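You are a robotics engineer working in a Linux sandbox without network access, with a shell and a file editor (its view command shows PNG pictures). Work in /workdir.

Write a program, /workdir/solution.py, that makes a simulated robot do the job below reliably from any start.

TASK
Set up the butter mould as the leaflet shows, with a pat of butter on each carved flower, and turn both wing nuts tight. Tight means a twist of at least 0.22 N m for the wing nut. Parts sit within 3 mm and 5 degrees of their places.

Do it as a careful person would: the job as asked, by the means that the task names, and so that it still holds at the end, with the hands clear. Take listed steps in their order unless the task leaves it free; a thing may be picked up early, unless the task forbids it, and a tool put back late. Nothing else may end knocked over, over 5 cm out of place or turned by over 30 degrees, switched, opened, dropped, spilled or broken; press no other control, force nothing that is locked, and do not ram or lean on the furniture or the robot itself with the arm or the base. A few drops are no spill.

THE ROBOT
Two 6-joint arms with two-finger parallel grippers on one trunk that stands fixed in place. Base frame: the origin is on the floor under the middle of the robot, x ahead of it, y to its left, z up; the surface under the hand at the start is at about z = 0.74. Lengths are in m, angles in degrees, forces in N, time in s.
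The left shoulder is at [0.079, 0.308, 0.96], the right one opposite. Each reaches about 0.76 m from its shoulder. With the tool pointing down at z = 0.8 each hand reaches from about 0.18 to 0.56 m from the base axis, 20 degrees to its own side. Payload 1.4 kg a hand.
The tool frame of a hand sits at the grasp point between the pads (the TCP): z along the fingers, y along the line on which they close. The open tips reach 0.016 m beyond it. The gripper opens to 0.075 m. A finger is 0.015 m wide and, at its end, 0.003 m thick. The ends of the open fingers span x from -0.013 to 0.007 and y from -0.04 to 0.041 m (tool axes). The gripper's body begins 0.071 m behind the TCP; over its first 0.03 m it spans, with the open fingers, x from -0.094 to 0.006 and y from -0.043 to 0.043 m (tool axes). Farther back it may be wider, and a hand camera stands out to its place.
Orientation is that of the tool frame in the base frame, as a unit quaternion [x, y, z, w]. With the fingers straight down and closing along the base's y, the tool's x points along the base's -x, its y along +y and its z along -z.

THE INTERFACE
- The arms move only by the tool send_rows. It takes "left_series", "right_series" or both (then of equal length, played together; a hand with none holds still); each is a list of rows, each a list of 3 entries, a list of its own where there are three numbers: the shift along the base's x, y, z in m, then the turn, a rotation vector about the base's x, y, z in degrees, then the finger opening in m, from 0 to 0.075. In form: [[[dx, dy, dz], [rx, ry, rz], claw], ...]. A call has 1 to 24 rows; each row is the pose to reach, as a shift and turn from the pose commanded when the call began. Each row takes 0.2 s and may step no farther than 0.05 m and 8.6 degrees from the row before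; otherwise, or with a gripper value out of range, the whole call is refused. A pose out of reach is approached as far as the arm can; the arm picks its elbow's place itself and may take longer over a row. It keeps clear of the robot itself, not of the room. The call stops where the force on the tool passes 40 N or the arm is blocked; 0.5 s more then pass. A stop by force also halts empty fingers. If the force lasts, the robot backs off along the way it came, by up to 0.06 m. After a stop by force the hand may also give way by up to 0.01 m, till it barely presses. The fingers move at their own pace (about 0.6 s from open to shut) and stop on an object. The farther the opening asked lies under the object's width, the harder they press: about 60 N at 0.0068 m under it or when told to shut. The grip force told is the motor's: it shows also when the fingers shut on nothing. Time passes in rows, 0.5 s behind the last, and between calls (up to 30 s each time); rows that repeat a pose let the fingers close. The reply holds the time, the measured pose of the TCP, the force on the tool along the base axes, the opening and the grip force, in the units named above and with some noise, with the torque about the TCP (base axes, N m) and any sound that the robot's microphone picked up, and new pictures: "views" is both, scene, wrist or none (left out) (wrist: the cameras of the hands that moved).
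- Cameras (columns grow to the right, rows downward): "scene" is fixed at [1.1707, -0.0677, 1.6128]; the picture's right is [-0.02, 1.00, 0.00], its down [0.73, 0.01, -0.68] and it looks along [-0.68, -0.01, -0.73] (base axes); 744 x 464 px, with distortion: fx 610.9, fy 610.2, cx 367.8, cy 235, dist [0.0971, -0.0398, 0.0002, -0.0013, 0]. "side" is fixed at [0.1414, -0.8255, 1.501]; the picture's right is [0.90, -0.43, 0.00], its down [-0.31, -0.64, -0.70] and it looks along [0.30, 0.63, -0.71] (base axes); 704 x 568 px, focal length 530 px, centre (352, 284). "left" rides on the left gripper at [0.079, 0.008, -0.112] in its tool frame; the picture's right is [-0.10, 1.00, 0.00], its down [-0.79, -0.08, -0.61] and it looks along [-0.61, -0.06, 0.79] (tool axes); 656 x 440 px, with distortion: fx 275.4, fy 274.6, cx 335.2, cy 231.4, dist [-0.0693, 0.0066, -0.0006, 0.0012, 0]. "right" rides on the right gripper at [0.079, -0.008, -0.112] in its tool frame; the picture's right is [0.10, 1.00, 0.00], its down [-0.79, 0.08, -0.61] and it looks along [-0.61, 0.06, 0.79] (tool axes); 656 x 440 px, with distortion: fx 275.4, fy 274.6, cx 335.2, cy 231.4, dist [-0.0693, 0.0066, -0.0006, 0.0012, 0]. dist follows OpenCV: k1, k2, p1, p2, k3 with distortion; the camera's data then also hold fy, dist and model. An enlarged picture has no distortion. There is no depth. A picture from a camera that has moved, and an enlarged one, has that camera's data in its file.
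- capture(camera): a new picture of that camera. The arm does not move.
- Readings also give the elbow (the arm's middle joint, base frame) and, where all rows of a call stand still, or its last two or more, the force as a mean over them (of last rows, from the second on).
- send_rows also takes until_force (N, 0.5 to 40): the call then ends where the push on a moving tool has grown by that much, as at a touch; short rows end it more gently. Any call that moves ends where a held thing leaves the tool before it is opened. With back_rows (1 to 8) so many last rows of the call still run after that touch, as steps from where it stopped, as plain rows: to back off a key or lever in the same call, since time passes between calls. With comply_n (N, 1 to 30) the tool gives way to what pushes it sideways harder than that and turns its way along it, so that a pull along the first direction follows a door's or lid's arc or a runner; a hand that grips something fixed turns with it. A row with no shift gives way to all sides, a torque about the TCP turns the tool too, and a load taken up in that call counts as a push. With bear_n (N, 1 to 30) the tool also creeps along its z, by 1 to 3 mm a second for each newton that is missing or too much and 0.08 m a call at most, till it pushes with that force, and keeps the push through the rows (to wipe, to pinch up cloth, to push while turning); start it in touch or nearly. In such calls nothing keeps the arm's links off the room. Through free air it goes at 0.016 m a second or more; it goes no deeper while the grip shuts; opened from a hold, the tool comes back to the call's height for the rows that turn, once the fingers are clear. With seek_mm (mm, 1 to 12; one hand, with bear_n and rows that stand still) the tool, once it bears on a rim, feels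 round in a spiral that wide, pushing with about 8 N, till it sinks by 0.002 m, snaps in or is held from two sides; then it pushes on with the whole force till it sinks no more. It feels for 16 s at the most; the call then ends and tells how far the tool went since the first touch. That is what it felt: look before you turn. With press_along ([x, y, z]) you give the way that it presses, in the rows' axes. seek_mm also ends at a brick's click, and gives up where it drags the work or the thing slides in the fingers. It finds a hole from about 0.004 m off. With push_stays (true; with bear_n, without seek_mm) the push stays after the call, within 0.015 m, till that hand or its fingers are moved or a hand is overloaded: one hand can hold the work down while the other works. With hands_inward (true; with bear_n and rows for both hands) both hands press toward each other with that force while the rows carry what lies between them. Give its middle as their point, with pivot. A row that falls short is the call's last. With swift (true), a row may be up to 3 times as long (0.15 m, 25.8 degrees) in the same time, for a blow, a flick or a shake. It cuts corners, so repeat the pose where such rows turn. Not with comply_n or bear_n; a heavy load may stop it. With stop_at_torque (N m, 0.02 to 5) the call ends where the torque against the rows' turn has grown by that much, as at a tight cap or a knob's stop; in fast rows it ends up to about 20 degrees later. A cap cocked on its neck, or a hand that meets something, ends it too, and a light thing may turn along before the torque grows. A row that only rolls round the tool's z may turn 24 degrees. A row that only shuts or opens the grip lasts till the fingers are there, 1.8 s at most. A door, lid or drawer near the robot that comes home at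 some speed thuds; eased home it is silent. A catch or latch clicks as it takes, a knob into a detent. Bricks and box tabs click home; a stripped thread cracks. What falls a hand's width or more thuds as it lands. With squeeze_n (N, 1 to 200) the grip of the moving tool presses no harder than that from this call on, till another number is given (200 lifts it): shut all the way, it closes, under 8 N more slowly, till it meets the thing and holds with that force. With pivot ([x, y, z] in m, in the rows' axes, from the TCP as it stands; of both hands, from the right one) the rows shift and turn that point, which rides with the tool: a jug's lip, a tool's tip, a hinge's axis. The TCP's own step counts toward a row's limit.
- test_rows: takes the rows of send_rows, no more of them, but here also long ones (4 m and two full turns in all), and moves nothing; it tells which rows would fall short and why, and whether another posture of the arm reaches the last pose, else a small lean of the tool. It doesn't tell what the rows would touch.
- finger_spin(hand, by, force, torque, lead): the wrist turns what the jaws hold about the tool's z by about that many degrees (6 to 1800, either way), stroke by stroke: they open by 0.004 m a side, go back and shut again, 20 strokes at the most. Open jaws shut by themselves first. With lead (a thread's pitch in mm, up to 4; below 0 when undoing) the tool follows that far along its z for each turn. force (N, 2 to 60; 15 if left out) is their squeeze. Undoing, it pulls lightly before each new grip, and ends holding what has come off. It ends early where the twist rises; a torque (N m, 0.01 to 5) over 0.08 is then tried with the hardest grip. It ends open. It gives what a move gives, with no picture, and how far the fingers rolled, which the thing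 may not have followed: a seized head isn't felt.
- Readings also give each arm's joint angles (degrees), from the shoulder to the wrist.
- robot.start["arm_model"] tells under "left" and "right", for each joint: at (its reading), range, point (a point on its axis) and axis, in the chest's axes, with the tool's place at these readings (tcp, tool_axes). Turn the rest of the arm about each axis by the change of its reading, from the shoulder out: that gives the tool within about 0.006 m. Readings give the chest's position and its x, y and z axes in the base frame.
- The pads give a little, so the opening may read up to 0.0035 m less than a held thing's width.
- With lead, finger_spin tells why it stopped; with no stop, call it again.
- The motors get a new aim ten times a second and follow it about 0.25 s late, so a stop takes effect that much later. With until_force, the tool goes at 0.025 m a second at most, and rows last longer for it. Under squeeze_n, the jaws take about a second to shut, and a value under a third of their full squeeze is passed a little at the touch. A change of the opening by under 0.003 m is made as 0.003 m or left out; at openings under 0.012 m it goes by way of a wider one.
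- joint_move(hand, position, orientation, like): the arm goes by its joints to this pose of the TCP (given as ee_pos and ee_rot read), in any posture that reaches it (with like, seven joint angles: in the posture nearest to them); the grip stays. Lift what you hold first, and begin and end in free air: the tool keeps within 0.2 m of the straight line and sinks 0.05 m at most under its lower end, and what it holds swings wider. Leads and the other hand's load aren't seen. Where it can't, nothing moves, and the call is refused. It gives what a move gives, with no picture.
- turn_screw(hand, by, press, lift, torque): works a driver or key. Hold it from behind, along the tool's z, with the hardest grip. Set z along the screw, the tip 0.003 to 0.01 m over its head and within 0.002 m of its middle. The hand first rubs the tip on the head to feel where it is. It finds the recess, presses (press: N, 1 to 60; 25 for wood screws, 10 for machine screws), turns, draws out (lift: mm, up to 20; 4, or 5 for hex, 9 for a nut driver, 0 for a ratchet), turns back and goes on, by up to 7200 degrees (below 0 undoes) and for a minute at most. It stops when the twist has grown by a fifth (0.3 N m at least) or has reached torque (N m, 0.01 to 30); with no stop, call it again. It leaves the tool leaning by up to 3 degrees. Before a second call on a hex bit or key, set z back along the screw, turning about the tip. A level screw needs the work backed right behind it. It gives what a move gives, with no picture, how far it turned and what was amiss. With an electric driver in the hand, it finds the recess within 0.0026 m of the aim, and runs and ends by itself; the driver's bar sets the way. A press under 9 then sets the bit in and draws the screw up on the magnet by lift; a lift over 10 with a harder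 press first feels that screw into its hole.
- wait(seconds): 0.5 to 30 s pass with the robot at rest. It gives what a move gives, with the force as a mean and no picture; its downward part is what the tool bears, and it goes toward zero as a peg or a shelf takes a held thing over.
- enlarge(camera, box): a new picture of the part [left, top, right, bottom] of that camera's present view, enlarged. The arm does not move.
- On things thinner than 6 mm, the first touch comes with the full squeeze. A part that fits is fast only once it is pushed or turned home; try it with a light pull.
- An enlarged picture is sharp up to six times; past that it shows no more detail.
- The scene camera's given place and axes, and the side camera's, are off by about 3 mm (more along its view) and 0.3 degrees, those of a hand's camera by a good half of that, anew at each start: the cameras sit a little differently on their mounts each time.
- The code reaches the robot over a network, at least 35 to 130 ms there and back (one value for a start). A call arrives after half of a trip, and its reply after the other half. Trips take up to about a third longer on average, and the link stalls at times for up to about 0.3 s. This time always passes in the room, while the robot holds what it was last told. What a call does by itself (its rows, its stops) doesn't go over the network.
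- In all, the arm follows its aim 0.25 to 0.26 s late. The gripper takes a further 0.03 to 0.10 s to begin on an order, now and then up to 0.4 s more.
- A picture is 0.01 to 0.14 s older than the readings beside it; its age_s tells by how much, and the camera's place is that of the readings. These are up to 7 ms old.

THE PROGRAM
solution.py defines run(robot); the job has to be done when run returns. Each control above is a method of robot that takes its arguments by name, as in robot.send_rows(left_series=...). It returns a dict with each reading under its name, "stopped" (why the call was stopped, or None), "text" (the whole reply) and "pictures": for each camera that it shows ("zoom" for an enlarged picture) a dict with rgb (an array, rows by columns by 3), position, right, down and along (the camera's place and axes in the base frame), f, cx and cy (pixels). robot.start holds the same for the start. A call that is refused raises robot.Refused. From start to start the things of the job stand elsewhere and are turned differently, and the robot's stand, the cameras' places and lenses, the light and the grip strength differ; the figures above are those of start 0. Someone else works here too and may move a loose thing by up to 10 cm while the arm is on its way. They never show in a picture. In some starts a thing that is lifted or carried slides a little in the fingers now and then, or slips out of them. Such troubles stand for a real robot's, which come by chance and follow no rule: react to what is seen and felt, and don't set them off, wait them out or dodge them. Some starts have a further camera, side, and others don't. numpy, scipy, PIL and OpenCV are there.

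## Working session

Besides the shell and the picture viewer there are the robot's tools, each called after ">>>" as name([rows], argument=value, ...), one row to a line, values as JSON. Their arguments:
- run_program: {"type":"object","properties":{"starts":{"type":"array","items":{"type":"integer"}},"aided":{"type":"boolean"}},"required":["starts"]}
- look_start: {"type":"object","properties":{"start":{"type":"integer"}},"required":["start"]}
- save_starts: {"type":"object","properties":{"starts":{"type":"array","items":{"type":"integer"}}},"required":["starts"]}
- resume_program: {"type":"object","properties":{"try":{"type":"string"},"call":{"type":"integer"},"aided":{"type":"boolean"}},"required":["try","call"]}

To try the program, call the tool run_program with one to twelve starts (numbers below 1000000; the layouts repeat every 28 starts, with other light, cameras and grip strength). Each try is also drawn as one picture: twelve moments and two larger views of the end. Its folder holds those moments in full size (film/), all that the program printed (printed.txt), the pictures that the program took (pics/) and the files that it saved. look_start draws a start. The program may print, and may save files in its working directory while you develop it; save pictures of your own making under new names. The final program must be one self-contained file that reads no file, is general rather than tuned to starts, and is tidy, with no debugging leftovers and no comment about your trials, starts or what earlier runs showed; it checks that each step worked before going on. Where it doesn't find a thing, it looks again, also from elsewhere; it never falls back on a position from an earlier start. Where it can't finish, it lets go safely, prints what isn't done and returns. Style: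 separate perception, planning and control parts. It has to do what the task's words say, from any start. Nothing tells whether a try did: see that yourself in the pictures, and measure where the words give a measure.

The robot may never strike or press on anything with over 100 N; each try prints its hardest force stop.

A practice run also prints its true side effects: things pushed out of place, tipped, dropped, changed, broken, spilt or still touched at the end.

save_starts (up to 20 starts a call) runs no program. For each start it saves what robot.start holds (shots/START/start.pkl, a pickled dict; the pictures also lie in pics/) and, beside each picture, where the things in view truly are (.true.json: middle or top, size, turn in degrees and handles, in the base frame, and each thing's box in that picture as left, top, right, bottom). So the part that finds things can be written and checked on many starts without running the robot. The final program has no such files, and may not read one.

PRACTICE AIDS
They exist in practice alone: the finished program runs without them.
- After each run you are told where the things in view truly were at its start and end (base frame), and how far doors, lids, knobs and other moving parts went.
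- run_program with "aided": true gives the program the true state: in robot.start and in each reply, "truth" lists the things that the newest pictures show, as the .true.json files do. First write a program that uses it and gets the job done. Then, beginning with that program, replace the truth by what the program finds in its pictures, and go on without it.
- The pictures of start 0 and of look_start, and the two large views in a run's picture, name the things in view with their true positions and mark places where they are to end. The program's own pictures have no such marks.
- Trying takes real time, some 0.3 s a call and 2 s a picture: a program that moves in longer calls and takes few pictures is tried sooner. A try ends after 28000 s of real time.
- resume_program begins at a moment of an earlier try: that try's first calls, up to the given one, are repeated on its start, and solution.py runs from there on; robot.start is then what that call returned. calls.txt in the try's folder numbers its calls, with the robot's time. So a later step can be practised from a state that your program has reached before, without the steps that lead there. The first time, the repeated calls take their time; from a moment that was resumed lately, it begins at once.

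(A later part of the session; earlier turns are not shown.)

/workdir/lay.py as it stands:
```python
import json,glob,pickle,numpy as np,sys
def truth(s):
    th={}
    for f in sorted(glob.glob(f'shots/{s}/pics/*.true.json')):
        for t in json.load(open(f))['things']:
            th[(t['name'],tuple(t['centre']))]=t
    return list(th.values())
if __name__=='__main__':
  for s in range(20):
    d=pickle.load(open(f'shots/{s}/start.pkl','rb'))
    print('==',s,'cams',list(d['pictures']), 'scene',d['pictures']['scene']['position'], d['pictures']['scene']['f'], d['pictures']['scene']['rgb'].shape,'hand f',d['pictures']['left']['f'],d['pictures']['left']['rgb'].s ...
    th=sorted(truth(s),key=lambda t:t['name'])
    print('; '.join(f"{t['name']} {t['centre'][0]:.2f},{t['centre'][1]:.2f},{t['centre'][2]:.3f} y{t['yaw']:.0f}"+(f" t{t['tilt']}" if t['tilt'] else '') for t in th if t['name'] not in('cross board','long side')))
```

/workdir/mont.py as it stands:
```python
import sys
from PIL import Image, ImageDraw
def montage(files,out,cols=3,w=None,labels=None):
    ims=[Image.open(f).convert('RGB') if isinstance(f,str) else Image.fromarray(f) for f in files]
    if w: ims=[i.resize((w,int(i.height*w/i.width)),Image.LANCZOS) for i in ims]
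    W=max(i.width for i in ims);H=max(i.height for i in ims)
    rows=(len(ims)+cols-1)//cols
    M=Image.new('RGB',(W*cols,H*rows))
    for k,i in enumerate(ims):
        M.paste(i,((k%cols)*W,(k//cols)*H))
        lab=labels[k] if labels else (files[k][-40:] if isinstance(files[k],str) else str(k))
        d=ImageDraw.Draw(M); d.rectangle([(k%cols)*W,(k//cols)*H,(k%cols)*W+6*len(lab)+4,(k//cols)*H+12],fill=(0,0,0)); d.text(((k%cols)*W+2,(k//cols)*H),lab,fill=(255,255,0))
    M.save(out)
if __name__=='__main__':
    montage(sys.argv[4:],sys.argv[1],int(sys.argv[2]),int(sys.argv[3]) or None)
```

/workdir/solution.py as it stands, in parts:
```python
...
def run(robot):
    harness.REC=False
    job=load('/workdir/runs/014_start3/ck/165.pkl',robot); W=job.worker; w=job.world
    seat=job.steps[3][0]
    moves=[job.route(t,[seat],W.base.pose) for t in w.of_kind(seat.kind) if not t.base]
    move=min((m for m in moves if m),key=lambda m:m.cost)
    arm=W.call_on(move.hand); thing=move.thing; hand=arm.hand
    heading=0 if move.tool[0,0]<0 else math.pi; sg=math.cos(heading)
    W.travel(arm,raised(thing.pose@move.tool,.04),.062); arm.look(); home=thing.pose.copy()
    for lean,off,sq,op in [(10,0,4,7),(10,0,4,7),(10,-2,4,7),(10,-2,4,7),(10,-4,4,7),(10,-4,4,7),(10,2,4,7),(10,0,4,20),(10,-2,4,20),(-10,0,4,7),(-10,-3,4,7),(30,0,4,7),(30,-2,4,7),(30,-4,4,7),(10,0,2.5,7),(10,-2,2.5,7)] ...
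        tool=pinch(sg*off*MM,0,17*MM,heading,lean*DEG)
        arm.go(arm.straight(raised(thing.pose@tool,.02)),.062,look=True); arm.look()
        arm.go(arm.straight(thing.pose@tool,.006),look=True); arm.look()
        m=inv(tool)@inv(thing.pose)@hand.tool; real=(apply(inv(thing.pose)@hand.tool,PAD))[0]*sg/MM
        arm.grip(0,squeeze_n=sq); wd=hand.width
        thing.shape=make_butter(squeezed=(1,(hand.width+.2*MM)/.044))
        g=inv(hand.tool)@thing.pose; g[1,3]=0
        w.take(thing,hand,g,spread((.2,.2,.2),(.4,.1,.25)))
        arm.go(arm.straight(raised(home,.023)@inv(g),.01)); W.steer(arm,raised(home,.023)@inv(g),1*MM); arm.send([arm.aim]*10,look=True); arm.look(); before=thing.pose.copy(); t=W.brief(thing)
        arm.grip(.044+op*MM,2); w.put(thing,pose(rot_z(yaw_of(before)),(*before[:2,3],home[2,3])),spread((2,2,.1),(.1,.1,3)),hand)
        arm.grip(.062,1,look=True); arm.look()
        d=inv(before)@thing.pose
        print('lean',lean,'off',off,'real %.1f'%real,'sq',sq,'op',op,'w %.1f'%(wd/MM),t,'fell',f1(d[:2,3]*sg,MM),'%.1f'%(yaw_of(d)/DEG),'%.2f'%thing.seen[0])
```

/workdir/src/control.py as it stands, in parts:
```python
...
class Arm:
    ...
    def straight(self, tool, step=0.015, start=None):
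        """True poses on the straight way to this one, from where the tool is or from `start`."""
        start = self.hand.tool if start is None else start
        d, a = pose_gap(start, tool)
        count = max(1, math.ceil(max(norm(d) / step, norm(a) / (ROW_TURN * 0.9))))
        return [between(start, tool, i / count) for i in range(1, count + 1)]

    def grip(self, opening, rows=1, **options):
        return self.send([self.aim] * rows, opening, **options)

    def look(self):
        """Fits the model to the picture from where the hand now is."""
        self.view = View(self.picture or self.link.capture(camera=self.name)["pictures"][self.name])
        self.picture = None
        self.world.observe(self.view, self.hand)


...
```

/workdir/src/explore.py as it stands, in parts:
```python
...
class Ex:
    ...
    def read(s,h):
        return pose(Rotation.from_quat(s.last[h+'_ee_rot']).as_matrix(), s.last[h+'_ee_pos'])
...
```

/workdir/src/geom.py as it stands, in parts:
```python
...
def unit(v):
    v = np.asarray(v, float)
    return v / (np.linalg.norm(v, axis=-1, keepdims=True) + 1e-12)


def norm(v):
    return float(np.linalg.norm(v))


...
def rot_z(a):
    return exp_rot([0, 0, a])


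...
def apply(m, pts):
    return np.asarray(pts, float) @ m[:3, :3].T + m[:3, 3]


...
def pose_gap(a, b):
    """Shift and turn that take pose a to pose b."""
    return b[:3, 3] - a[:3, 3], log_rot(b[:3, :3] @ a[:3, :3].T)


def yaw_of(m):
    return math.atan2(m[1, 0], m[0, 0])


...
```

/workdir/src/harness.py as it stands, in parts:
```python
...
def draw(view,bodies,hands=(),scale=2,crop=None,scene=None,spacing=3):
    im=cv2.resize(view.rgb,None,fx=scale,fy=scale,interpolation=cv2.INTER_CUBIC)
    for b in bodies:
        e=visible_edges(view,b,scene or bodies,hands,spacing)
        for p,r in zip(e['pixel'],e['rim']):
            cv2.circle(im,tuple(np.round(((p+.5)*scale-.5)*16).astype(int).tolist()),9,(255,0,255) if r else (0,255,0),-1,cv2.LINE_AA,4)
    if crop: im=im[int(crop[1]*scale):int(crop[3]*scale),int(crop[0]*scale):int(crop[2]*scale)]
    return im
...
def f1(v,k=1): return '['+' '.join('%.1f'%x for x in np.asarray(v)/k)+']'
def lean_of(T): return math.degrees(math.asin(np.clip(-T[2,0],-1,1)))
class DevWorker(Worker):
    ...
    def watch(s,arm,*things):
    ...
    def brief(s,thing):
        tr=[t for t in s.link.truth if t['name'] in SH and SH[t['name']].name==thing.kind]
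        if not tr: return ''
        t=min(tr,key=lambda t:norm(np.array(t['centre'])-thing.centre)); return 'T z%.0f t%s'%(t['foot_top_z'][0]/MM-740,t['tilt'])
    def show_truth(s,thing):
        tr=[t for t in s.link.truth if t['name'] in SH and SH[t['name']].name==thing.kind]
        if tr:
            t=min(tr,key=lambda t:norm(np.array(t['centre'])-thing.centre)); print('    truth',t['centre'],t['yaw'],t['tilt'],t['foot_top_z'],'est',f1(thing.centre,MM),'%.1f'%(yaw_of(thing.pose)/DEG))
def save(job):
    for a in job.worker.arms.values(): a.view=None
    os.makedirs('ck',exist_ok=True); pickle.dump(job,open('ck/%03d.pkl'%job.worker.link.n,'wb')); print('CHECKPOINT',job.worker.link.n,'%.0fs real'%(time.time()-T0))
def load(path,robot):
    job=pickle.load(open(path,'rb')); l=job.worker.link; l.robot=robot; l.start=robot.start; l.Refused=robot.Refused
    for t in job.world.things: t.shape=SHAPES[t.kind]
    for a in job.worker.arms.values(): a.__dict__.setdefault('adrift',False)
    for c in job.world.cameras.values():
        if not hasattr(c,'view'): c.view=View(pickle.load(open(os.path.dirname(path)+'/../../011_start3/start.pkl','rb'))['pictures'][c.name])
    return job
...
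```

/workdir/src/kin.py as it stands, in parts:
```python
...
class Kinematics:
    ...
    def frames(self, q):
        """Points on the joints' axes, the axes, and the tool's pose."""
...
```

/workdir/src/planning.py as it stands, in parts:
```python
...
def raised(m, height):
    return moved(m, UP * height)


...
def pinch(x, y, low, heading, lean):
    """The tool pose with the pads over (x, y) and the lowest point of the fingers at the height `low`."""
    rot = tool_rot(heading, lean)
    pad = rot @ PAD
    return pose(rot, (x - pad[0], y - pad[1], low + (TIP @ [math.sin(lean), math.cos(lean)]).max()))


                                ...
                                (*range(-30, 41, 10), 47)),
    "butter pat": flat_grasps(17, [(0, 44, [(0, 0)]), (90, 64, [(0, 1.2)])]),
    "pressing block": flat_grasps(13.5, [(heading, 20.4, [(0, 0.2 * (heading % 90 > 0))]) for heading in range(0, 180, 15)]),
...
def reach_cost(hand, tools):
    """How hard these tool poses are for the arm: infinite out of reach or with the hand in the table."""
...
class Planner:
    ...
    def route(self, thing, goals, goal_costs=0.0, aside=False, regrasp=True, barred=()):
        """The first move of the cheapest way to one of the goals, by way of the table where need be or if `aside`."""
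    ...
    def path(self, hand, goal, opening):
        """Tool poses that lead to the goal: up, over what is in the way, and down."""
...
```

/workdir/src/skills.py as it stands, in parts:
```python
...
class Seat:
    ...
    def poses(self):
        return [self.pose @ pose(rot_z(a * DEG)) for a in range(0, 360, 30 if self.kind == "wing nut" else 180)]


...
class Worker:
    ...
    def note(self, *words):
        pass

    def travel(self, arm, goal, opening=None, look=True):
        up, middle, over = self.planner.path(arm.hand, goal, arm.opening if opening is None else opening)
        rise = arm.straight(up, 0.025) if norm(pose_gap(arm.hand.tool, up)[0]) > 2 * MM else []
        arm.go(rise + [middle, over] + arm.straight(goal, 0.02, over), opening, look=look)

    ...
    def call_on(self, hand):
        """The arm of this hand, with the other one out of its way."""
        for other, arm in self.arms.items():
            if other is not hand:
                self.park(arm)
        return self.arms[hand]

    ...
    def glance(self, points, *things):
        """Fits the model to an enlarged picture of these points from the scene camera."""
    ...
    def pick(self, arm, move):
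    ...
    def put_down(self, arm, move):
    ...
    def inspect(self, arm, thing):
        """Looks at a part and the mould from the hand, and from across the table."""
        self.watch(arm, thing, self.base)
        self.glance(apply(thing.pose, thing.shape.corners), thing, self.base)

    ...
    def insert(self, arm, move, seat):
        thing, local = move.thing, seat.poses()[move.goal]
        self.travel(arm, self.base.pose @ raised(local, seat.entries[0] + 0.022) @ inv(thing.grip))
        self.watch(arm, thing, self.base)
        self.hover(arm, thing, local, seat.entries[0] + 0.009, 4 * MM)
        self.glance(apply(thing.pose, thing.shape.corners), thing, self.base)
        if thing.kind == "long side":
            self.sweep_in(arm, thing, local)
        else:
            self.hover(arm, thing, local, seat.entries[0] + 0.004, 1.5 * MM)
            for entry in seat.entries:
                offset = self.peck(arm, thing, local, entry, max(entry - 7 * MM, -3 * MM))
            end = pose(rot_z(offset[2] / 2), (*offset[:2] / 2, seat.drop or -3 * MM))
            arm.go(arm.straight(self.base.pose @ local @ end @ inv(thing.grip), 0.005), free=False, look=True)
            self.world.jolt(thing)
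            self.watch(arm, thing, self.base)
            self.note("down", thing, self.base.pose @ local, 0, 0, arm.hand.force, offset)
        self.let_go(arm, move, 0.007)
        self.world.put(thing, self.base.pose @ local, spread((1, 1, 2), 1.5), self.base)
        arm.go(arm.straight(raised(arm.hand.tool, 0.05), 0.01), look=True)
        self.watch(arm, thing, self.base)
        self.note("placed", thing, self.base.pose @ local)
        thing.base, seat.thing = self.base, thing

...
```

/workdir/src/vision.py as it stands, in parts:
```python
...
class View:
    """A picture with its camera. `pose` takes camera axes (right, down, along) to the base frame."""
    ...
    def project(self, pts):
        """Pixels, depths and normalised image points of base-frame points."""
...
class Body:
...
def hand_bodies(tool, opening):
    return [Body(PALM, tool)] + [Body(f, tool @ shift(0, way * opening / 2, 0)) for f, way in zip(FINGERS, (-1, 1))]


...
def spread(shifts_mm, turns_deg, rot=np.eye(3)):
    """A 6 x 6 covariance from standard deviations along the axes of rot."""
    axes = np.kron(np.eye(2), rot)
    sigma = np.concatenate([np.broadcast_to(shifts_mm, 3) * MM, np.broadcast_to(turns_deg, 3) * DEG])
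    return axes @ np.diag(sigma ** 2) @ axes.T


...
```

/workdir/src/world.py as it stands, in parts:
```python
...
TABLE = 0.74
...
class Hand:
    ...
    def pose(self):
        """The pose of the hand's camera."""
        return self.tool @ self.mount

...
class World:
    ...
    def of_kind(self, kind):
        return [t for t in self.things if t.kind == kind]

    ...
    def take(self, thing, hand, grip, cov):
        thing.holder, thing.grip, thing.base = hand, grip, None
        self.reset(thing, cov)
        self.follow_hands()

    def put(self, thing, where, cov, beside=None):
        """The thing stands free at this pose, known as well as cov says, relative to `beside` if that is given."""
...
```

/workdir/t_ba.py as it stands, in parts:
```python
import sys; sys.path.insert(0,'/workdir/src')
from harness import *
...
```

>>> resume_program(try="014_start3", call=165, aided=true)

```text
start 3: the program ran to its end; ended at 595 s after 137 calls; force stops 0; side effects: none; picture: runs/022_start3/film.png
truly, at the start (base frame, m): mould base middle [0.481, -0.015, 0.8], turned -87.0 degrees; long side middle [0.375, 0.405, 0.776], turned -9.0 degrees; long side middle [0.367, 0.355, 0.776], turned -9.0 degrees; cross board middle [0.36, 0.306, 0.773], turned -9.0 degrees; cross board middle [0.352, 0.256, 0.773], turned -9.0 degrees; cross board middle [0.345, 0.207, 0.773], turned -9.0 degrees; carved plate middle [0.542, 0.42, 0.746], turned -51.0 degrees; butter pat middle [0.366, -0.286, 0.762], turned -1.0 degrees; pressing block middle [0.528, 0.28, 0.756], turned -10.0 degrees; carved plate middle [0.518, -0.24, 0.746], turned 33.0 degrees; butter pat middle [0.365, -0.372, 0.762], turned -1.0 degrees; pressing block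 middle [0.595, -0.492, 0.756], turned -109.0 degrees; press bar middle [0.259, -0.282, 0.747], turned -98.0 degrees; wing nut middle [0.358, 0.015, 0.749], turned 55.0 degrees; wing nut middle [0.284, 0.021, 0.749], turned -166.0 degrees; board stand middle [0.36, 0.306, 0.75], turned -99.0 degrees
truly, at the end (base frame, m): mould base middle [0.374, -0.015, 0.8], turned -81.0 degrees; long side middle [0.345, -0.019, 0.786], turned -81.0 degrees; long side middle [0.403, -0.01, 0.786], turned -81.0 degrees; cross board middle [0.374, -0.014, 0.789], turned 10.0 degrees; cross board middle [0.361, 0.063, 0.789], turned 10.0 degrees; cross board middle [0.387, -0.092, 0.789], turned 10.0 degrees; carved plate middle [0.367, 0.024, 0.77], turned -80.0 degrees; butter pat middle [0.366, -0.289, 0.762], turned -1.0 degrees; pressing block middle [0.528, 0.28, 0.756], turned -10.0 degrees; carved plate middle [0.38, -0.053, 0.77], turned 100.0 degrees; butter pat middle [0.365, -0.372, 0.762], turned -1.0 degrees; pressing block middle [0.595, -0.492, 0.756], turned -109.0 degrees; press bar middle [0.259, -0.282, 0.747], turned -98.0 degrees; wing nut middle [0.497, -0.363, 0.749], turned -159.0 degrees; wing nut middle [0.482, -0.463, 0.749], turned -41.0 degrees; butter slate middle [0.365, -0.329, 0.744], turned -91.0 degrees
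lean 10 off 0 real -0.7 sq 4 op 7 w 41.9 T z30 t0 fell [-1.0 0.4] -0.0 1.00
lean 10 off 0 real 0.6 sq 4 op 7 w 41.3 T z30 t1 fell [-0.6 0.0] -0.3 0.99
lean 10 off -2 real -0.6 sq 4 op 7 w 41.6 T z30 t1 fell [-2.6 -1.1] -0.4 1.00
lean 10 off -2 real -1.8 sq 4 op 7 w 41.3 T z30 t1 fell [-1.6 1.3] 0.3 0.99
lean 10 off -4 real -3.3 sq 4 op 7 w 41.6 T z30 t1 fell [-0.7 0.6] -0.3 0.99
lean 10 off -4 real -3.7 sq 4 op 7 w 41.3 T z30 t1 fell [-0.6 -1.0] -0.7 0.99
lean 10 off 2 real 1.8 sq 4 op 7 w 41.6 T z31 t1 fell [-0.9 1.5] -0.5 0.99
lean 10 off 0 real 0.5 sq 4 op 20 w 41.6 T z31 t1 fell [-0.5 0.0] -0.2 1.00
lean 10 off -2 real -2.0 sq 4 op 20 w 42.2 T z30 t1 fell [-0.4 0.3] -0.3 0.99
lean -10 off 0 real -1.0 sq 4 op 7 w 41.6 T z30 t1 fell [-0.2 0.2] 0.0 1.00
lean -10 off -3 real -2.6 sq 4 op 7 w 41.3 T z30 t1 fell [-0.1 0.6] 0.1 1.00
lean 30 off 0 real -1.6 sq 4 op 7 w 41.6 T z30 t1 fell [-1.5 -0.3] -0.3 0.96
lean 30 off -2 real -0.7 sq 4 op 7 w 41.3 T z30 t1 fell [0.5 -0.5] 1.8 0.96
lean 30 off -4 real -3.3 sq 4 op 7 w 41.6 T z30 t1 fell [0.8 -1.2] -0.7 0.97
lean 10 off 0 real 1.3 sq 2.5 op 7 w 42.9 T z30 t1 fell [-1.3 -2.5] -1.0 1.00
lean 10 off -2 real -1.7 sq 2.5 op 7 w 39.7 T z30 t1 fell [-1.3 -0.9] -0.8 0.65
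```

```bash
cd /workdir; python - <<'EOF'
s=open('solution.py').read()
a=s.index('[(10,0,4,7)'); b=s.index(':\n',a)
s=s[:a]+'[(l,o,q,op) for l in (10,-10,30,0) for o,q,op in ((0,4,31),(-2,4,31),(-1,5,31),(-1,4,20))]'+s[b:]
s=s.replace("arm.grip(.062,1,look=True)","arm.grip(.075,1,look=True)")
open('solution.py','w').write(s)
EOF
```

```text
(no output)
```

>>> resume_program(try="014_start3", call=165, aided=true)

```text
start 3: the program ran to its end; ended at 605 s after 143 calls; force stops 0; side effects: none; picture: runs/023_start3/film.png
truly, at the start (base frame, m): mould base middle [0.481, -0.015, 0.8], turned -87.0 degrees; long side middle [0.375, 0.405, 0.776], turned -9.0 degrees; long side middle [0.367, 0.355, 0.776], turned -9.0 degrees; cross board middle [0.36, 0.306, 0.773], turned -9.0 degrees; cross board middle [0.352, 0.256, 0.773], turned -9.0 degrees; cross board middle [0.345, 0.207, 0.773], turned -9.0 degrees; carved plate middle [0.542, 0.42, 0.746], turned -51.0 degrees; butter pat middle [0.366, -0.286, 0.762], turned -1.0 degrees; pressing block middle [0.528, 0.28, 0.756], turned -10.0 degrees; carved plate middle [0.518, -0.24, 0.746], turned 33.0 degrees; butter pat middle [0.365, -0.372, 0.762], turned -1.0 degrees; pressing block middle [0.595, -0.492, 0.756], turned -109.0 degrees; press bar middle [0.259, -0.282, 0.747], turned -98.0 degrees; wing nut middle [0.358, 0.015, 0.749], turned 55.0 degrees; wing nut middle [0.284, 0.021, 0.749], turned -166.0 degrees; board stand middle [0.36, 0.306, 0.75], turned -99.0 degrees
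truly, at the end (base frame, m): mould base middle [0.374, -0.015, 0.8], turned -81.0 degrees; long side middle [0.345, -0.019, 0.786], turned -81.0 degrees; long side middle [0.403, -0.01, 0.786], turned -81.0 degrees; cross board middle [0.374, -0.014, 0.789], turned 10.0 degrees; cross board middle [0.361, 0.063, 0.789], turned 10.0 degrees; cross board middle [0.387, -0.092, 0.789], turned 10.0 degrees; carved plate middle [0.367, 0.024, 0.77], turned -80.0 degrees; butter pat middle [0.365, -0.288, 0.762], turned -1.0 degrees; pressing block middle [0.528, 0.28, 0.756], turned -10.0 degrees; carved plate middle [0.38, -0.053, 0.77], turned 100.0 degrees; butter pat middle [0.365, -0.372, 0.762], turned -1.0 degrees; pressing block middle [0.595, -0.492, 0.756], turned -109.0 degrees; press bar middle [0.259, -0.282, 0.747], turned -98.0 degrees; wing nut middle [0.497, -0.363, 0.749], turned -159.0 degrees; wing nut middle [0.482, -0.463, 0.749], turned -41.0 degrees; butter slate middle [0.365, -0.329, 0.744], turned -91.0 degrees
lean 10 off 0 real -0.6 sq 4 op 31 w 41.6 T z31 t0 fell [-2.0 0.5] -0.6 1.00
lean 10 off -2 real -1.1 sq 4 op 31 w 42.6 T z30 t0 fell [-0.2 0.1] -0.1 1.00
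lean 10 off -1 real 0.4 sq 5 op 31 w 41.3 T z30 t1 fell [-1.3 0.1] -0.1 0.99
lean 10 off -1 real -2.1 sq 4 op 20 w 41.9 T z30 t1 fell [-0.1 0.2] -0.0 1.00
lean -10 off 0 real 1.4 sq 4 op 31 w 41.3 T z28 t1 fell [-0.4 0.3] -0.2 1.00
lean -10 off -2 real -2.2 sq 4 op 31 w 41.9 T z29 t1 fell [0.8 0.6] 0.0 1.00
lean -10 off -1 real -1.4 sq 5 op 31 w 41.9 T z29 t1 fell [1.3 0.4] 0.1 1.00
lean -10 off -1 real -0.6 sq 4 op 20 w 41.3 T z29 t1 fell [0.0 -3.0] -0.6 1.00
lean 30 off 0 real -2.6 sq 4 op 31 w 41.9 T z29 t1 fell [2.8 0.8] 2.1 0.96
lean 30 off -2 real -0.4 sq 4 op 31 w 41.3 T z30 t1 fell [1.0 1.2] 0.5 0.97
lean 30 off -1 real 0.3 sq 5 op 31 w 41.9 T z30 t1 fell [-0.7 -0.6] 0.2 0.97
lean 30 off -1 real 1.0 sq 4 op 20 w 41.3 T z31 t0 fell [-0.8 1.8] 0.6 0.97
lean 0 off 0 real 1.1 sq 4 op 31 w 41.9 T z30 t1 fell [-1.3 0.1] 0.8 1.00
lean 0 off -2 real -1.5 sq 4 op 31 w 42.2 T z31 t0 fell [-0.0 -0.2] -0.0 1.00
lean 0 off -1 real -0.9 sq 5 op 31 w 41.9 T z30 t1 fell [-0.9 -0.2] 1.4 1.00
lean 0 off -1 real -1.0 sq 4 op 20 w 41.3 T z31 t1 fell [-2.0 0.6] 0.3 1.00
```

```bash
cd /workdir; sed -i 's/"butter pat": flat_grasps(17, \[(0, 44, \[(0, 0)\]), (90, 64, \[(0, 1.2)\])\])/"butter pat": flat_grasps(17, [(0, 44, [(-1.3, 0)]), (90, 64, [(-1.3, 1.2)])])/' src/planning.py; sed -i 's/        self.let_go(arm, move, 0.007)/        self.let_go(arm, move, 0.02 if seat.drop else 0.007)/' src/skills.py; cat > solution.py <<'EOF'
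import sys; sys.path.insert(0,'/workdir/src')
from harness import *
import harness
def run(robot):
    job=load('/workdir/runs/021_start3/ck/245.pkl',robot); W=job.worker; w=job.world
    harness.VERB=False
    seat=job.steps[6][0]
    for t in w.of_kind('wing nut'):
        print(f1(t.pose[:3,3],MM),np.round(t.pose[:3,:3],2).tolist())
    print([t for t in W.link.truth if t['name']=='wing nut'])
    for k in range(4):
        moves=[job.route(t,[seat],W.base.pose) for t in w.of_kind(seat.kind) if not t.base]
        move=min((m for m in moves if m),key=lambda m:m.cost); W.note('move',move); print('pick lean',lean_of(move.thing.pose@move.tool))
        arm=W.call_on(move.hand); W.pick(arm,move); thing=move.thing
        print('grip vs plan',f1(pose_gap(inv(move.tool),thing.grip)[1],DEG),W.brief(thing))
        if move.goal is None: W.put_down(arm,move); W.show_truth(thing); save(job); continue
        local=seat.poses()[move.goal]
        W.travel(arm,W.base.pose@raised(local,.02)@inv(thing.grip)); W.inspect(arm,thing); job.move=move; save(job); break
EOF
```

```text
(no output)
```

>>> resume_program(try="021_start3", call=245, aided=true)

```text
start 3: the program crashed; ended at 548 s after 8 calls; force stops 0; side effects: bm nut0 is still touched; picture: runs/024_start3/film.png
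truly, at the start (base frame, m): mould base middle [0.481, -0.015, 0.8], turned -87.0 degrees; long side middle [0.375, 0.405, 0.776], turned -9.0 degrees; long side middle [0.367, 0.355, 0.776], turned -9.0 degrees; cross board middle [0.36, 0.306, 0.773], turned -9.0 degrees; cross board middle [0.352, 0.256, 0.773], turned -9.0 degrees; cross board middle [0.345, 0.207, 0.773], turned -9.0 degrees; carved plate middle [0.542, 0.42, 0.746], turned -51.0 degrees; butter pat middle [0.366, -0.286, 0.762], turned -1.0 degrees; pressing block middle [0.528, 0.28, 0.756], turned -10.0 degrees; carved plate middle [0.518, -0.24, 0.746], turned 33.0 degrees; butter pat middle [0.365, -0.372, 0.762], turned -1.0 degrees; pressing block middle [0.595, -0.492, 0.756], turned -109.0 degrees; press bar middle [0.259, -0.282, 0.747], turned -98.0 degrees; wing nut middle [0.358, 0.015, 0.749], turned 55.0 degrees; wing nut middle [0.284, 0.021, 0.749], turned -166.0 degrees; board stand middle [0.36, 0.306, 0.75], turned -99.0 degrees
truly, at the end (base frame, m): mould base middle [0.374, -0.015, 0.8], turned -81.0 degrees; long side middle [0.345, -0.02, 0.786], turned -81.0 degrees; long side middle [0.403, -0.01, 0.786], turned -81.0 degrees; cross board middle [0.374, -0.015, 0.789], turned 9.0 degrees; cross board middle [0.361, 0.062, 0.789], turned 9.0 degrees; cross board middle [0.387, -0.092, 0.789], turned 9.0 degrees; carved plate middle [0.368, 0.024, 0.77], turned -81.0 degrees; butter pat middle [0.368, 0.021, 0.79], turned 99.0 degrees; pressing block middle [0.367, 0.023, 0.82], turned -81.0 degrees; butter pat middle [0.379, -0.056, 0.79], turned 99.0 degrees; pressing block middle [0.381, -0.053, 0.82], turned -81.0 degrees; press bar middle [0.375, -0.015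, 0.844], turned -81.0 degrees; wing nut middle [0.487, -0.38, 0.749], turned -140.0 degrees; wing nut middle [0.482, -0.463, 0.749], turned -41.0 degrees; butter slate middle [0.365, -0.329, 0.744], turned -91.0 degrees; red candle middle [0.46, -0.6, 0.781], turned -90.0 degrees
[500.1 -373.7 748.8] [[-0.97, -0.01, -0.25], [-0.25, -0.0, 0.97], [-0.01, 1.0, -0.0]]
[488.6 -454.4 748.9] [[0.79, 0.0, -0.62], [-0.62, -0.0, -0.79], [-0.0, 1.0, 0.0]]
[{'name': 'wing nut', 'centre': [0.497, -0.363, 0.749], 'size': [0.046, 0.018, 0.023], 'yaw': -159.0, 'tilt': 90, 'foot_top_z': [0.733, 0.764]}, {'name': 'wing nut', 'centre': [0.482, -0.463, 0.749], 'size': [0.046, 0.018, 0.023], 'yaw': -41.0, 'tilt': 90, 'foot_top_z': [0.733, 0.764]}]
[245 528s] === move wing nut right cost 4.0 lean 48 w 46 [500.1 -373.7 748.8] -> [520.0 140.0 742.0] None
pick lean -30.064376947974672
[247 537s] look r wing  0.80/62 | bad: ['wing ']
[248 539s] look r wing  0.69/81 | bad: ['wing ']
[249 540s] look r wing  0.74/86 | bad: []
[252 544s] grasp miss [-0.0 -0.8 1.9] [-0.5 -0.2 0.1]
[253 548s] width 11.5 46.0
Traceback (most recent call last):
  File "solution.py", line 14, in run
    arm=W.call_on(move.hand); W.pick(arm,move); thing=move.thing
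                              ~~~~~~^^^^^^^^^^
  File "/workdir/src/skills.py", line 98, in pick
    raise Trouble("the grip on the %s failed" % thing.kind)
skills.Trouble: the grip on the wing nut failed
```

```bash
cd /workdir; cat > t_nut.py <<'EOF'
import sys; sys.path.insert(0,'src')
from harness import *
from mont import montage
R=sys.argv[1]+'/'; L={l['n']:l for l in pickle.load(open(R+'look.pkl','rb'))}; ims=[]; lab=[]
kind=os.environ.get('K','wing nut'); hw=int(os.environ.get('HW',60))
for n in map(int,sys.argv[2:]):
    l=L[n]; r=pickle.load(open(R+'rec/%03d.pkl'%n,'rb'))[2]; v=View(r['pictures'][l['arm']]); v.pose=l['cam']
    sc=[Body(SHAPES[k],p) for k,p,s,h in l['things']]
    b=min((b for b,t in zip(sc,l['things']) if t[0]==kind),key=lambda b:norm(b.pose[:3,3]-l['tool'][:3,3])); c=v.project(apply(b.pose,UP*.01))[0]
    print(n,f1(apply(b.pose,UP*.0115),MM),f1(b.pose[:3,0],.01),f1(b.pose[:3,2],.01),[(t['centre'],t['yaw'],t['tilt']) for t in r.get('truth',[]) if t['name']==kind])
    ims.append(draw(v,[b],hand_bodies(l['tool'],l['width']),240//hw,scene=sc,spacing=3,crop=(max(0,c[0]-hw),max(0,c[1]-hw),c[0]+hw,c[1]+hw))); lab.append(str(n))
montage(ims,'v/a.png',min(4,len(ims)),labels=lab)
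EOF
python t_nut.py runs/024_start3 247 248 249
```

```text
247 [497.1 -362.5 748.8] [-96.5 -26.1 -0.8] [-26.1 96.5 -0.1] [([0.497, -0.363, 0.749], -159.0, 90), ([0.482, -0.463, 0.749], -41.0, 90)]
248 [497.0 -362.5 748.8] [-96.3 -26.8 -0.9] [-26.8 96.3 -0.0] [([0.497, -0.363, 0.749], -159.0, 90), ([0.482, -0.463, 0.749], -41.0, 90)]
249 [497.0 -362.5 748.9] [-96.1 -27.5 -1.0] [-27.5 96.1 0.0] [([0.497, -0.363, 0.749], -159.0, 90), ([0.482, -0.463, 0.749], -41.0, 90)]
```

View /workdir/v/a.png

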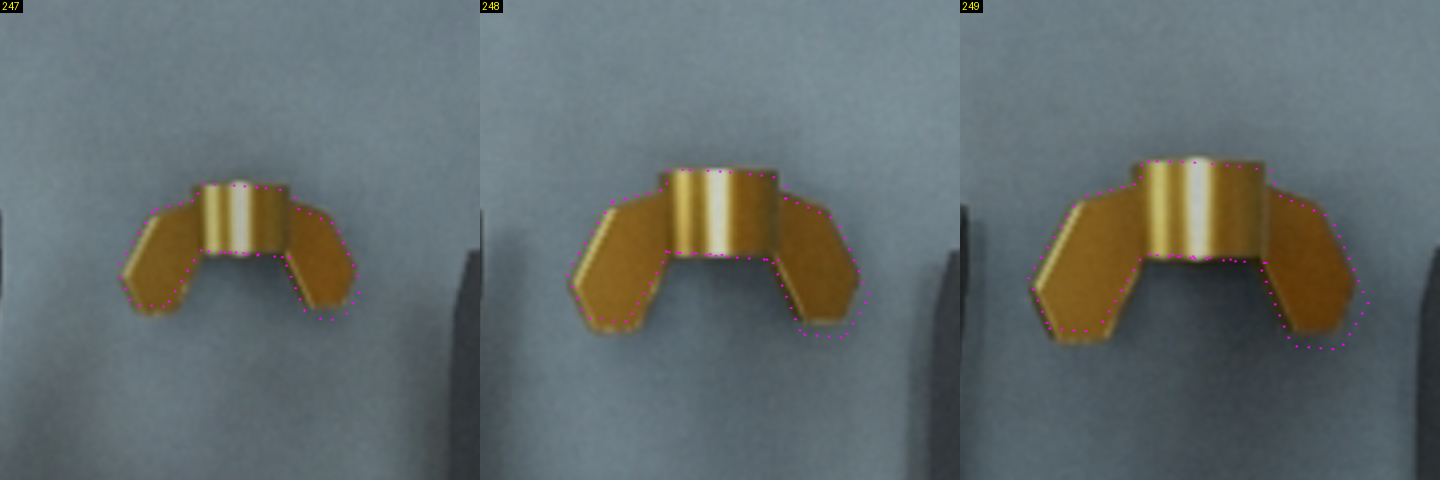

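```bash
cd /workdir; python - <<'EOF'
import sys; sys.path.insert(0,'src')
from harness import *
from lay import truth
print([[ (t['foot_top_z'],t['tilt']) for t in truth(s) if t['name']=='wing nut'] for s in range(0,20,3)])
G=pickle.load(open('runs/024_start3/go.pkl','rb')); job=pickle.load(open('runs/021_start3/ck/245.pkl','rb')); H=job.world.hands['right']
for g in G:
    if g['arm']=='right':
        f=lambda q:H.kin.frames(q)[2]
        print(g['n'],'miss',f1(pose_gap(f(g['qs'][-1]),f(g['q']))[0],MM),'aim-q',f1(pose_gap(f(g['q']),f(g['aim']))[0],MM),g['force'],np.round(g['q']/DEG))
print(H.kin.low/DEG,H.kin.high/DEG)
EOF
```

```text
[[([0.74, 0.758], 90), ([0.74, 0.758], 90)], [([0.74, 0.758], 90), ([0.74, 0.758], 90)], [([0.74, 0.758], 90), ([0.74, 0.758], 90)], [([0.74, 0.758], 90), ([0.74, 0.758], 90)], [([0.74, 0.758], 90), ([0.74, 0.758], 90)], [([0.74, 0.758], 90), ([0.74, 0.758], 90)], [([0.74, 0.758], 90), ([0.74, 0.758], 90)]]
247 miss [2.0 0.2 2.4] aim-q [0.0 0.2 -0.6] [-1.1 -0.5  0.3] [ 10.  43.  81.  53. -32. -96.]
248 miss [0.7 0.4 -0.2] aim-q [-0.2 -0.4 -1.2] [-1.   0.2  0.6] [ 10.  48.  83.  46. -32. -96.]
249 miss [-0.1 -1.0 1.7] aim-q [-0.2 0.4 -3.0] [0.4 0.5 1.9] [ 10.  51.  83.  43. -33. -97.]
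250 miss [0.1 -0.7 1.9] aim-q [0.4 0.2 -1.6] [0.1 0.8 0.6] [ 10.  51.  84.  43. -33. -97.]
251 miss [0.1 -0.8 1.9] aim-q [0.7 0.2 -3.5] [-1.4  1.1  1.3] [ 10.  51.  83.  43. -33. -97.]
252 miss [-0.0 -0.8 1.9] aim-q [-1.0 0.0 -5.0] [1.2 0.9 2.5] [ 10.  51.  84.  42. -33. -97.]
[-148.   -88.   -11.8  -74.2  -88.  -118. ] [173.  118.  161.2 101.8  88.  118. ]
```

View /workdir/runs/024_start3/film.png

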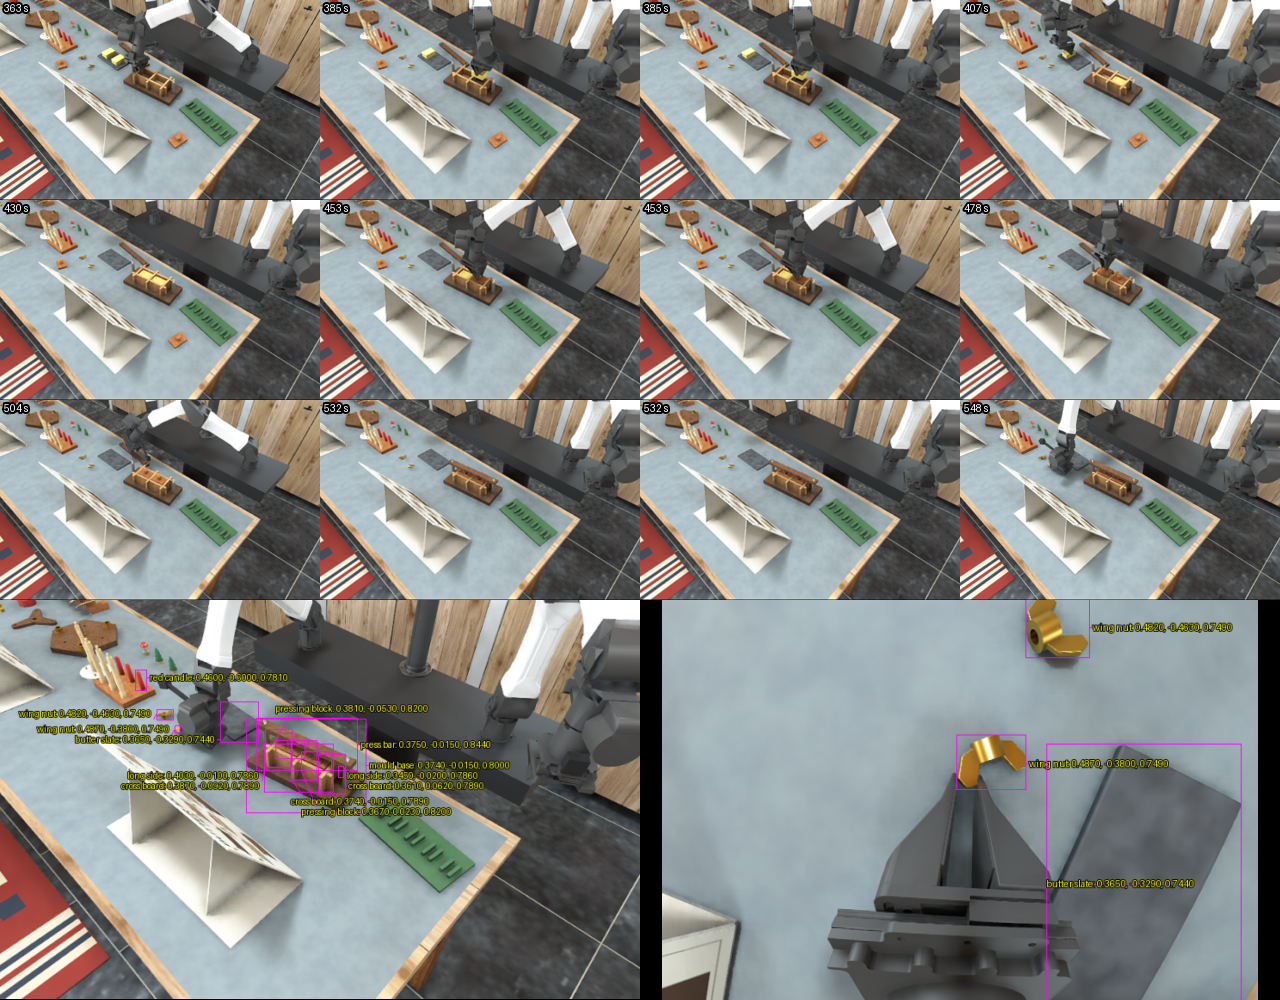

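```bash
cd /workdir; cat > solution.py <<'EOF'
import sys; sys.path.insert(0,'/workdir/src')
from harness import *
import harness
def level(p):
    if abs(p[2,2])>.7: return pose(rot_z(yaw_of(p)),(*p[:2,3],TABLE))
    z=unit(p[:3,2]*[1,1,0]); return pose(np.column_stack([np.cross(UP,z),UP,z]),(*p[:2,3],TABLE+9*MM))
def run(robot):
    job=load('/workdir/runs/021_start3/ck/245.pkl',robot); W=job.worker; w=job.world
    hand=w.hands['right']; arm=W.call_on(hand)
    nuts=w.of_kind('wing nut')
    for t in nuts: w.put(t,level(t.pose),spread((2,.2,2),(.2,5,12),level(t.pose)[:3,:3]))
    thing=nuts[0]
    def grasp(lean,side,low=0): return inv(LYING)@pinch(0,-(16.4-11.5)*MM,low*MM,side*90*DEG,lean*DEG)
    def roll(): return math.degrees(math.asin(thing.pose[2,0]))
    tool=grasp(-30,-1); print(lean_of(level(thing.pose)@tool),reach_cost(hand,level(thing.pose)@tool),reach_cost(hand,level(thing.pose)@grasp(-30,1)))
    W.travel(arm,raised(level(thing.pose)@tool,.05),.064); W.watch(arm,thing); print('roll',roll())
    arm.go(arm.straight(raised(level(thing.pose)@tool,.02)),look=True); W.watch(arm,thing); print('roll',roll())
    arm.go(arm.straight(level(thing.pose)@tool,.006),look=True,free=False); W.watch(arm,thing); print('roll',roll()); W.note('grasp',arm,level(thing.pose)@tool)
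    W.glance(apply(thing.pose,thing.shape.corners),thing); W.note('grasp',arm,level(thing.pose)@tool)
    arm.grip(0,squeeze_n=12,look=True); print('width',hand.width)
    g=inv(hand.tool)@thing.pose; c=apply(g,UP*.0164); g[1,3]-=c[1]
    w.take(thing,hand,g,spread((1.5,.7,1.5),9)); W.watch(arm,thing)
    arm.go(arm.straight(raised(hand.tool,.03),.01),look=True); W.watch(arm,thing); print(W.brief(thing),f1(thing.pose[:3,2],.01)); save(job)
EOF
```

```text
(no output)
```

>>> resume_program(try="021_start3", call=245, aided=true)

```text
start 3: the program ran to its end; ended at 545 s after 7 calls; force stops 0; side effects: bm nut0 is still touched; picture: runs/025_start3/film.png
truly, at the start (base frame, m): mould base middle [0.481, -0.015, 0.8], turned -87.0 degrees; long side middle [0.375, 0.405, 0.776], turned -9.0 degrees; long side middle [0.367, 0.355, 0.776], turned -9.0 degrees; cross board middle [0.36, 0.306, 0.773], turned -9.0 degrees; cross board middle [0.352, 0.256, 0.773], turned -9.0 degrees; cross board middle [0.345, 0.207, 0.773], turned -9.0 degrees; carved plate middle [0.542, 0.42, 0.746], turned -51.0 degrees; butter pat middle [0.366, -0.286, 0.762], turned -1.0 degrees; pressing block middle [0.528, 0.28, 0.756], turned -10.0 degrees; carved plate middle [0.518, -0.24, 0.746], turned 33.0 degrees; butter pat middle [0.365, -0.372, 0.762], turned -1.0 degrees; pressing block middle [0.595, -0.492, 0.756], turned -109.0 degrees; press bar middle [0.259, -0.282, 0.747], turned -98.0 degrees; wing nut middle [0.358, 0.015, 0.749], turned 55.0 degrees; wing nut middle [0.284, 0.021, 0.749], turned -166.0 degrees; board stand middle [0.36, 0.306, 0.75], turned -99.0 degrees
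truly, at the end (base frame, m): mould base middle [0.374, -0.015, 0.8], turned -81.0 degrees; long side middle [0.345, -0.02, 0.786], turned -81.0 degrees; long side middle [0.403, -0.01, 0.786], turned -81.0 degrees; cross board middle [0.374, -0.015, 0.789], turned 9.0 degrees; cross board middle [0.361, 0.062, 0.789], turned 9.0 degrees; cross board middle [0.387, -0.092, 0.789], turned 9.0 degrees; pressing block middle [0.367, 0.023, 0.82], turned -81.0 degrees; pressing block middle [0.381, -0.053, 0.82], turned -81.0 degrees; press bar middle [0.375, -0.015, 0.844], turned -81.0 degrees; wing nut middle [0.498, -0.363, 0.777], turned -160.0 degrees; wing nut middle [0.482, -0.463, 0.749], turned -41.0 degrees; butter slate middle [0.365, -0.329, 0.744], turned -91.0 degrees; red candle middle [0.46, -0.6, 0.781], turned -90.0 degrees; turned post middle [0.52, -0.6, 0.821], turned -90.0 degrees; board stand middle [0.36, 0.306, 0.75], turned -99.0 degrees; red candle middle [0.46, -0.655, 0.781], turned -90.0 degrees
-29.999999999999986 1.7552064489364271e-07 2.728452919913802
roll -14.548211484999314
roll -14.775373706747276
roll -15.054232644809355
[249 540s] grasp miss [1.8 0.0 4.7] [0.0 -0.1 0.1]
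[250 540s] glance wing  0.00/0 | bad: ['slate']
[250 540s] grasp miss [1.8 0.0 3.8] [0.1 0.0 0.2]
width 0.0442
T z22 t90 [-33.3 94.3 -1.6]
CHECKPOINT 252 18s real
```

```bash
cd /workdir; cat > solution.py <<'EOF'
import sys; sys.path.insert(0,'/workdir/src')
from harness import *
import harness
def run(robot):
    harness.REC=True
    job=load('/workdir/runs/021_start3/ck/245.pkl',robot); W=job.worker; w=job.world
    hand=w.hands['left']; arm=W.call_on(hand)
    for op in (.05,.01):
      for lean in (-30,-20,-10,0,15,30,47):
        tool=pinch(.47,.23,TABLE,-35*DEG,lean*DEG)
        W.travel(arm,raised(tool,.012),op); arm.look()
        arm.go(arm.straight(raised(tool,-.004),.003),look=True,free=False); arm.look()
        lows=[apply(hand.tool,np.insert(TIP,1,s*op/2,axis=1))[:,2].min()-TABLE for s in(-1,1)]
        print(op,lean,f1(lows,MM),hand.force,int(sum(t.seen[1] for t in w.things if t.seen[0]>.6)))
        if op==.05: W.glance(apply(hand.tool,CLOUD.at(op)[CLOUD.tip]))
EOF
```

```text
(no output)
```

>>> resume_program(try="021_start3", call=245, aided=false)

```text
start 3: the program ran to its end; ended at 603 s after 37 calls; force stops 0; side effects: none; picture: runs/026_start3/film.png
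truly, at the start (base frame, m): mould base middle [0.481, -0.015, 0.8], turned -87.0 degrees; long side middle [0.375, 0.405, 0.776], turned -9.0 degrees; long side middle [0.367, 0.355, 0.776], turned -9.0 degrees; cross board middle [0.36, 0.306, 0.773], turned -9.0 degrees; cross board middle [0.352, 0.256, 0.773], turned -9.0 degrees; cross board middle [0.345, 0.207, 0.773], turned -9.0 degrees; carved plate middle [0.542, 0.42, 0.746], turned -51.0 degrees; butter pat middle [0.366, -0.286, 0.762], turned -1.0 degrees; pressing block middle [0.528, 0.28, 0.756], turned -10.0 degrees; carved plate middle [0.518, -0.24, 0.746], turned 33.0 degrees; butter pat middle [0.365, -0.372, 0.762], turned -1.0 degrees; pressing block middle [0.595, -0.492, 0.756], turned -109.0 degrees; press bar middle [0.259, -0.282, 0.747], turned -98.0 degrees; wing nut middle [0.358, 0.015, 0.749], turned 55.0 degrees; wing nut middle [0.284, 0.021, 0.749], turned -166.0 degrees; board stand middle [0.36, 0.306, 0.75], turned -99.0 degrees
truly, at the end (base frame, m): mould base middle [0.374, -0.015, 0.8], turned -81.0 degrees; long side middle [0.345, -0.02, 0.786], turned -81.0 degrees; long side middle [0.403, -0.01, 0.786], turned -81.0 degrees; cross board middle [0.374, -0.015, 0.789], turned 9.0 degrees; cross board middle [0.361, 0.062, 0.789], turned 9.0 degrees; cross board middle [0.387, -0.092, 0.789], turned 9.0 degrees; pressing block middle [0.367, 0.023, 0.82], turned -81.0 degrees; pressing block middle [0.381, -0.053, 0.82], turned -81.0 degrees; press bar middle [0.375, -0.015, 0.844], turned -81.0 degrees; wing nut middle [0.497, -0.363, 0.749], turned -159.0 degrees; wing nut middle [0.482, -0.463, 0.749], turned -41.0 degrees; board stand middle [0.36, 0.306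, 0.75], turned -99.0 degrees; little fir middle [0.33, -0.64, 0.767], turned -90.0 degrees; butter slate middle [0.365, -0.329, 0.744], turned -91.0 degrees; red candle middle [0.46, -0.6, 0.781], turned -90.0 degrees; leaflet middle [0.7, -0.006, 0.873], turned -89.0 degrees
  [246] > left hand out of reach, approached as far as the arm can: row 10 (row 10: joint 4 at its end (1 is at the shoulder); short by 0.024 m and 7.0 degrees)
  [247] > left hand out of reach, approached as far as the arm can: row 7 (row 7: joint 4 at its end (1 is at the shoulder); short by 0.003 m and 1.0 degrees)
0.05 -30 [46.3 44.5] [-2.9  0.5  0.2] 580
0.05 -20 [2.3 1.9] [-1.1 -2.2  3.3] 320
0.05 -10 [2.1 2.2] [ 1.6 -0.6  2.6] 319
0.05 0 [0.6 0.6] [-0.3 -0.5  2.5] 313
0.05 15 [1.1 1.2] [-0.1 -0.1  4.2] 342
0.05 30 [1.0 0.7] [-3.3  0.1  7.9] 336
0.05 47 [1.2 1.1] [-1.  -0.4  2.7] 430
  [269] > left hand out of reach, approached as far as the arm can: row 12 (row 12: joint 4 at its end (1 is at the shoulder); short by 0.005 m and 4.0 degrees)
  [270] > left hand out of reach, approached as far as the arm can: row 3 (row 3: joint 4 at its end (1 is at the shoulder); short by 0.004 m and 2.0 degrees)
0.01 -30 [24.6 24.7] [-2.3  0.6 -1.2] 309
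0.01 -20 [2.0 2.1] [-6.9  2.2  1.7] 286
0.01 -10 [1.8 1.8] [ 1.5 -1.6  2.8] 330
0.01 0 [0.4 0.4] [-1.2  0.3  1.6] 310
0.01 15 [0.8 0.8] [-0.9  0.4  3.6] 370
0.01 30 [0.9 0.9] [-1.7  0.5  5.5] 353
0.01 47 [1.9 1.9] [ 1.2  0.8 -0.2] 434
```

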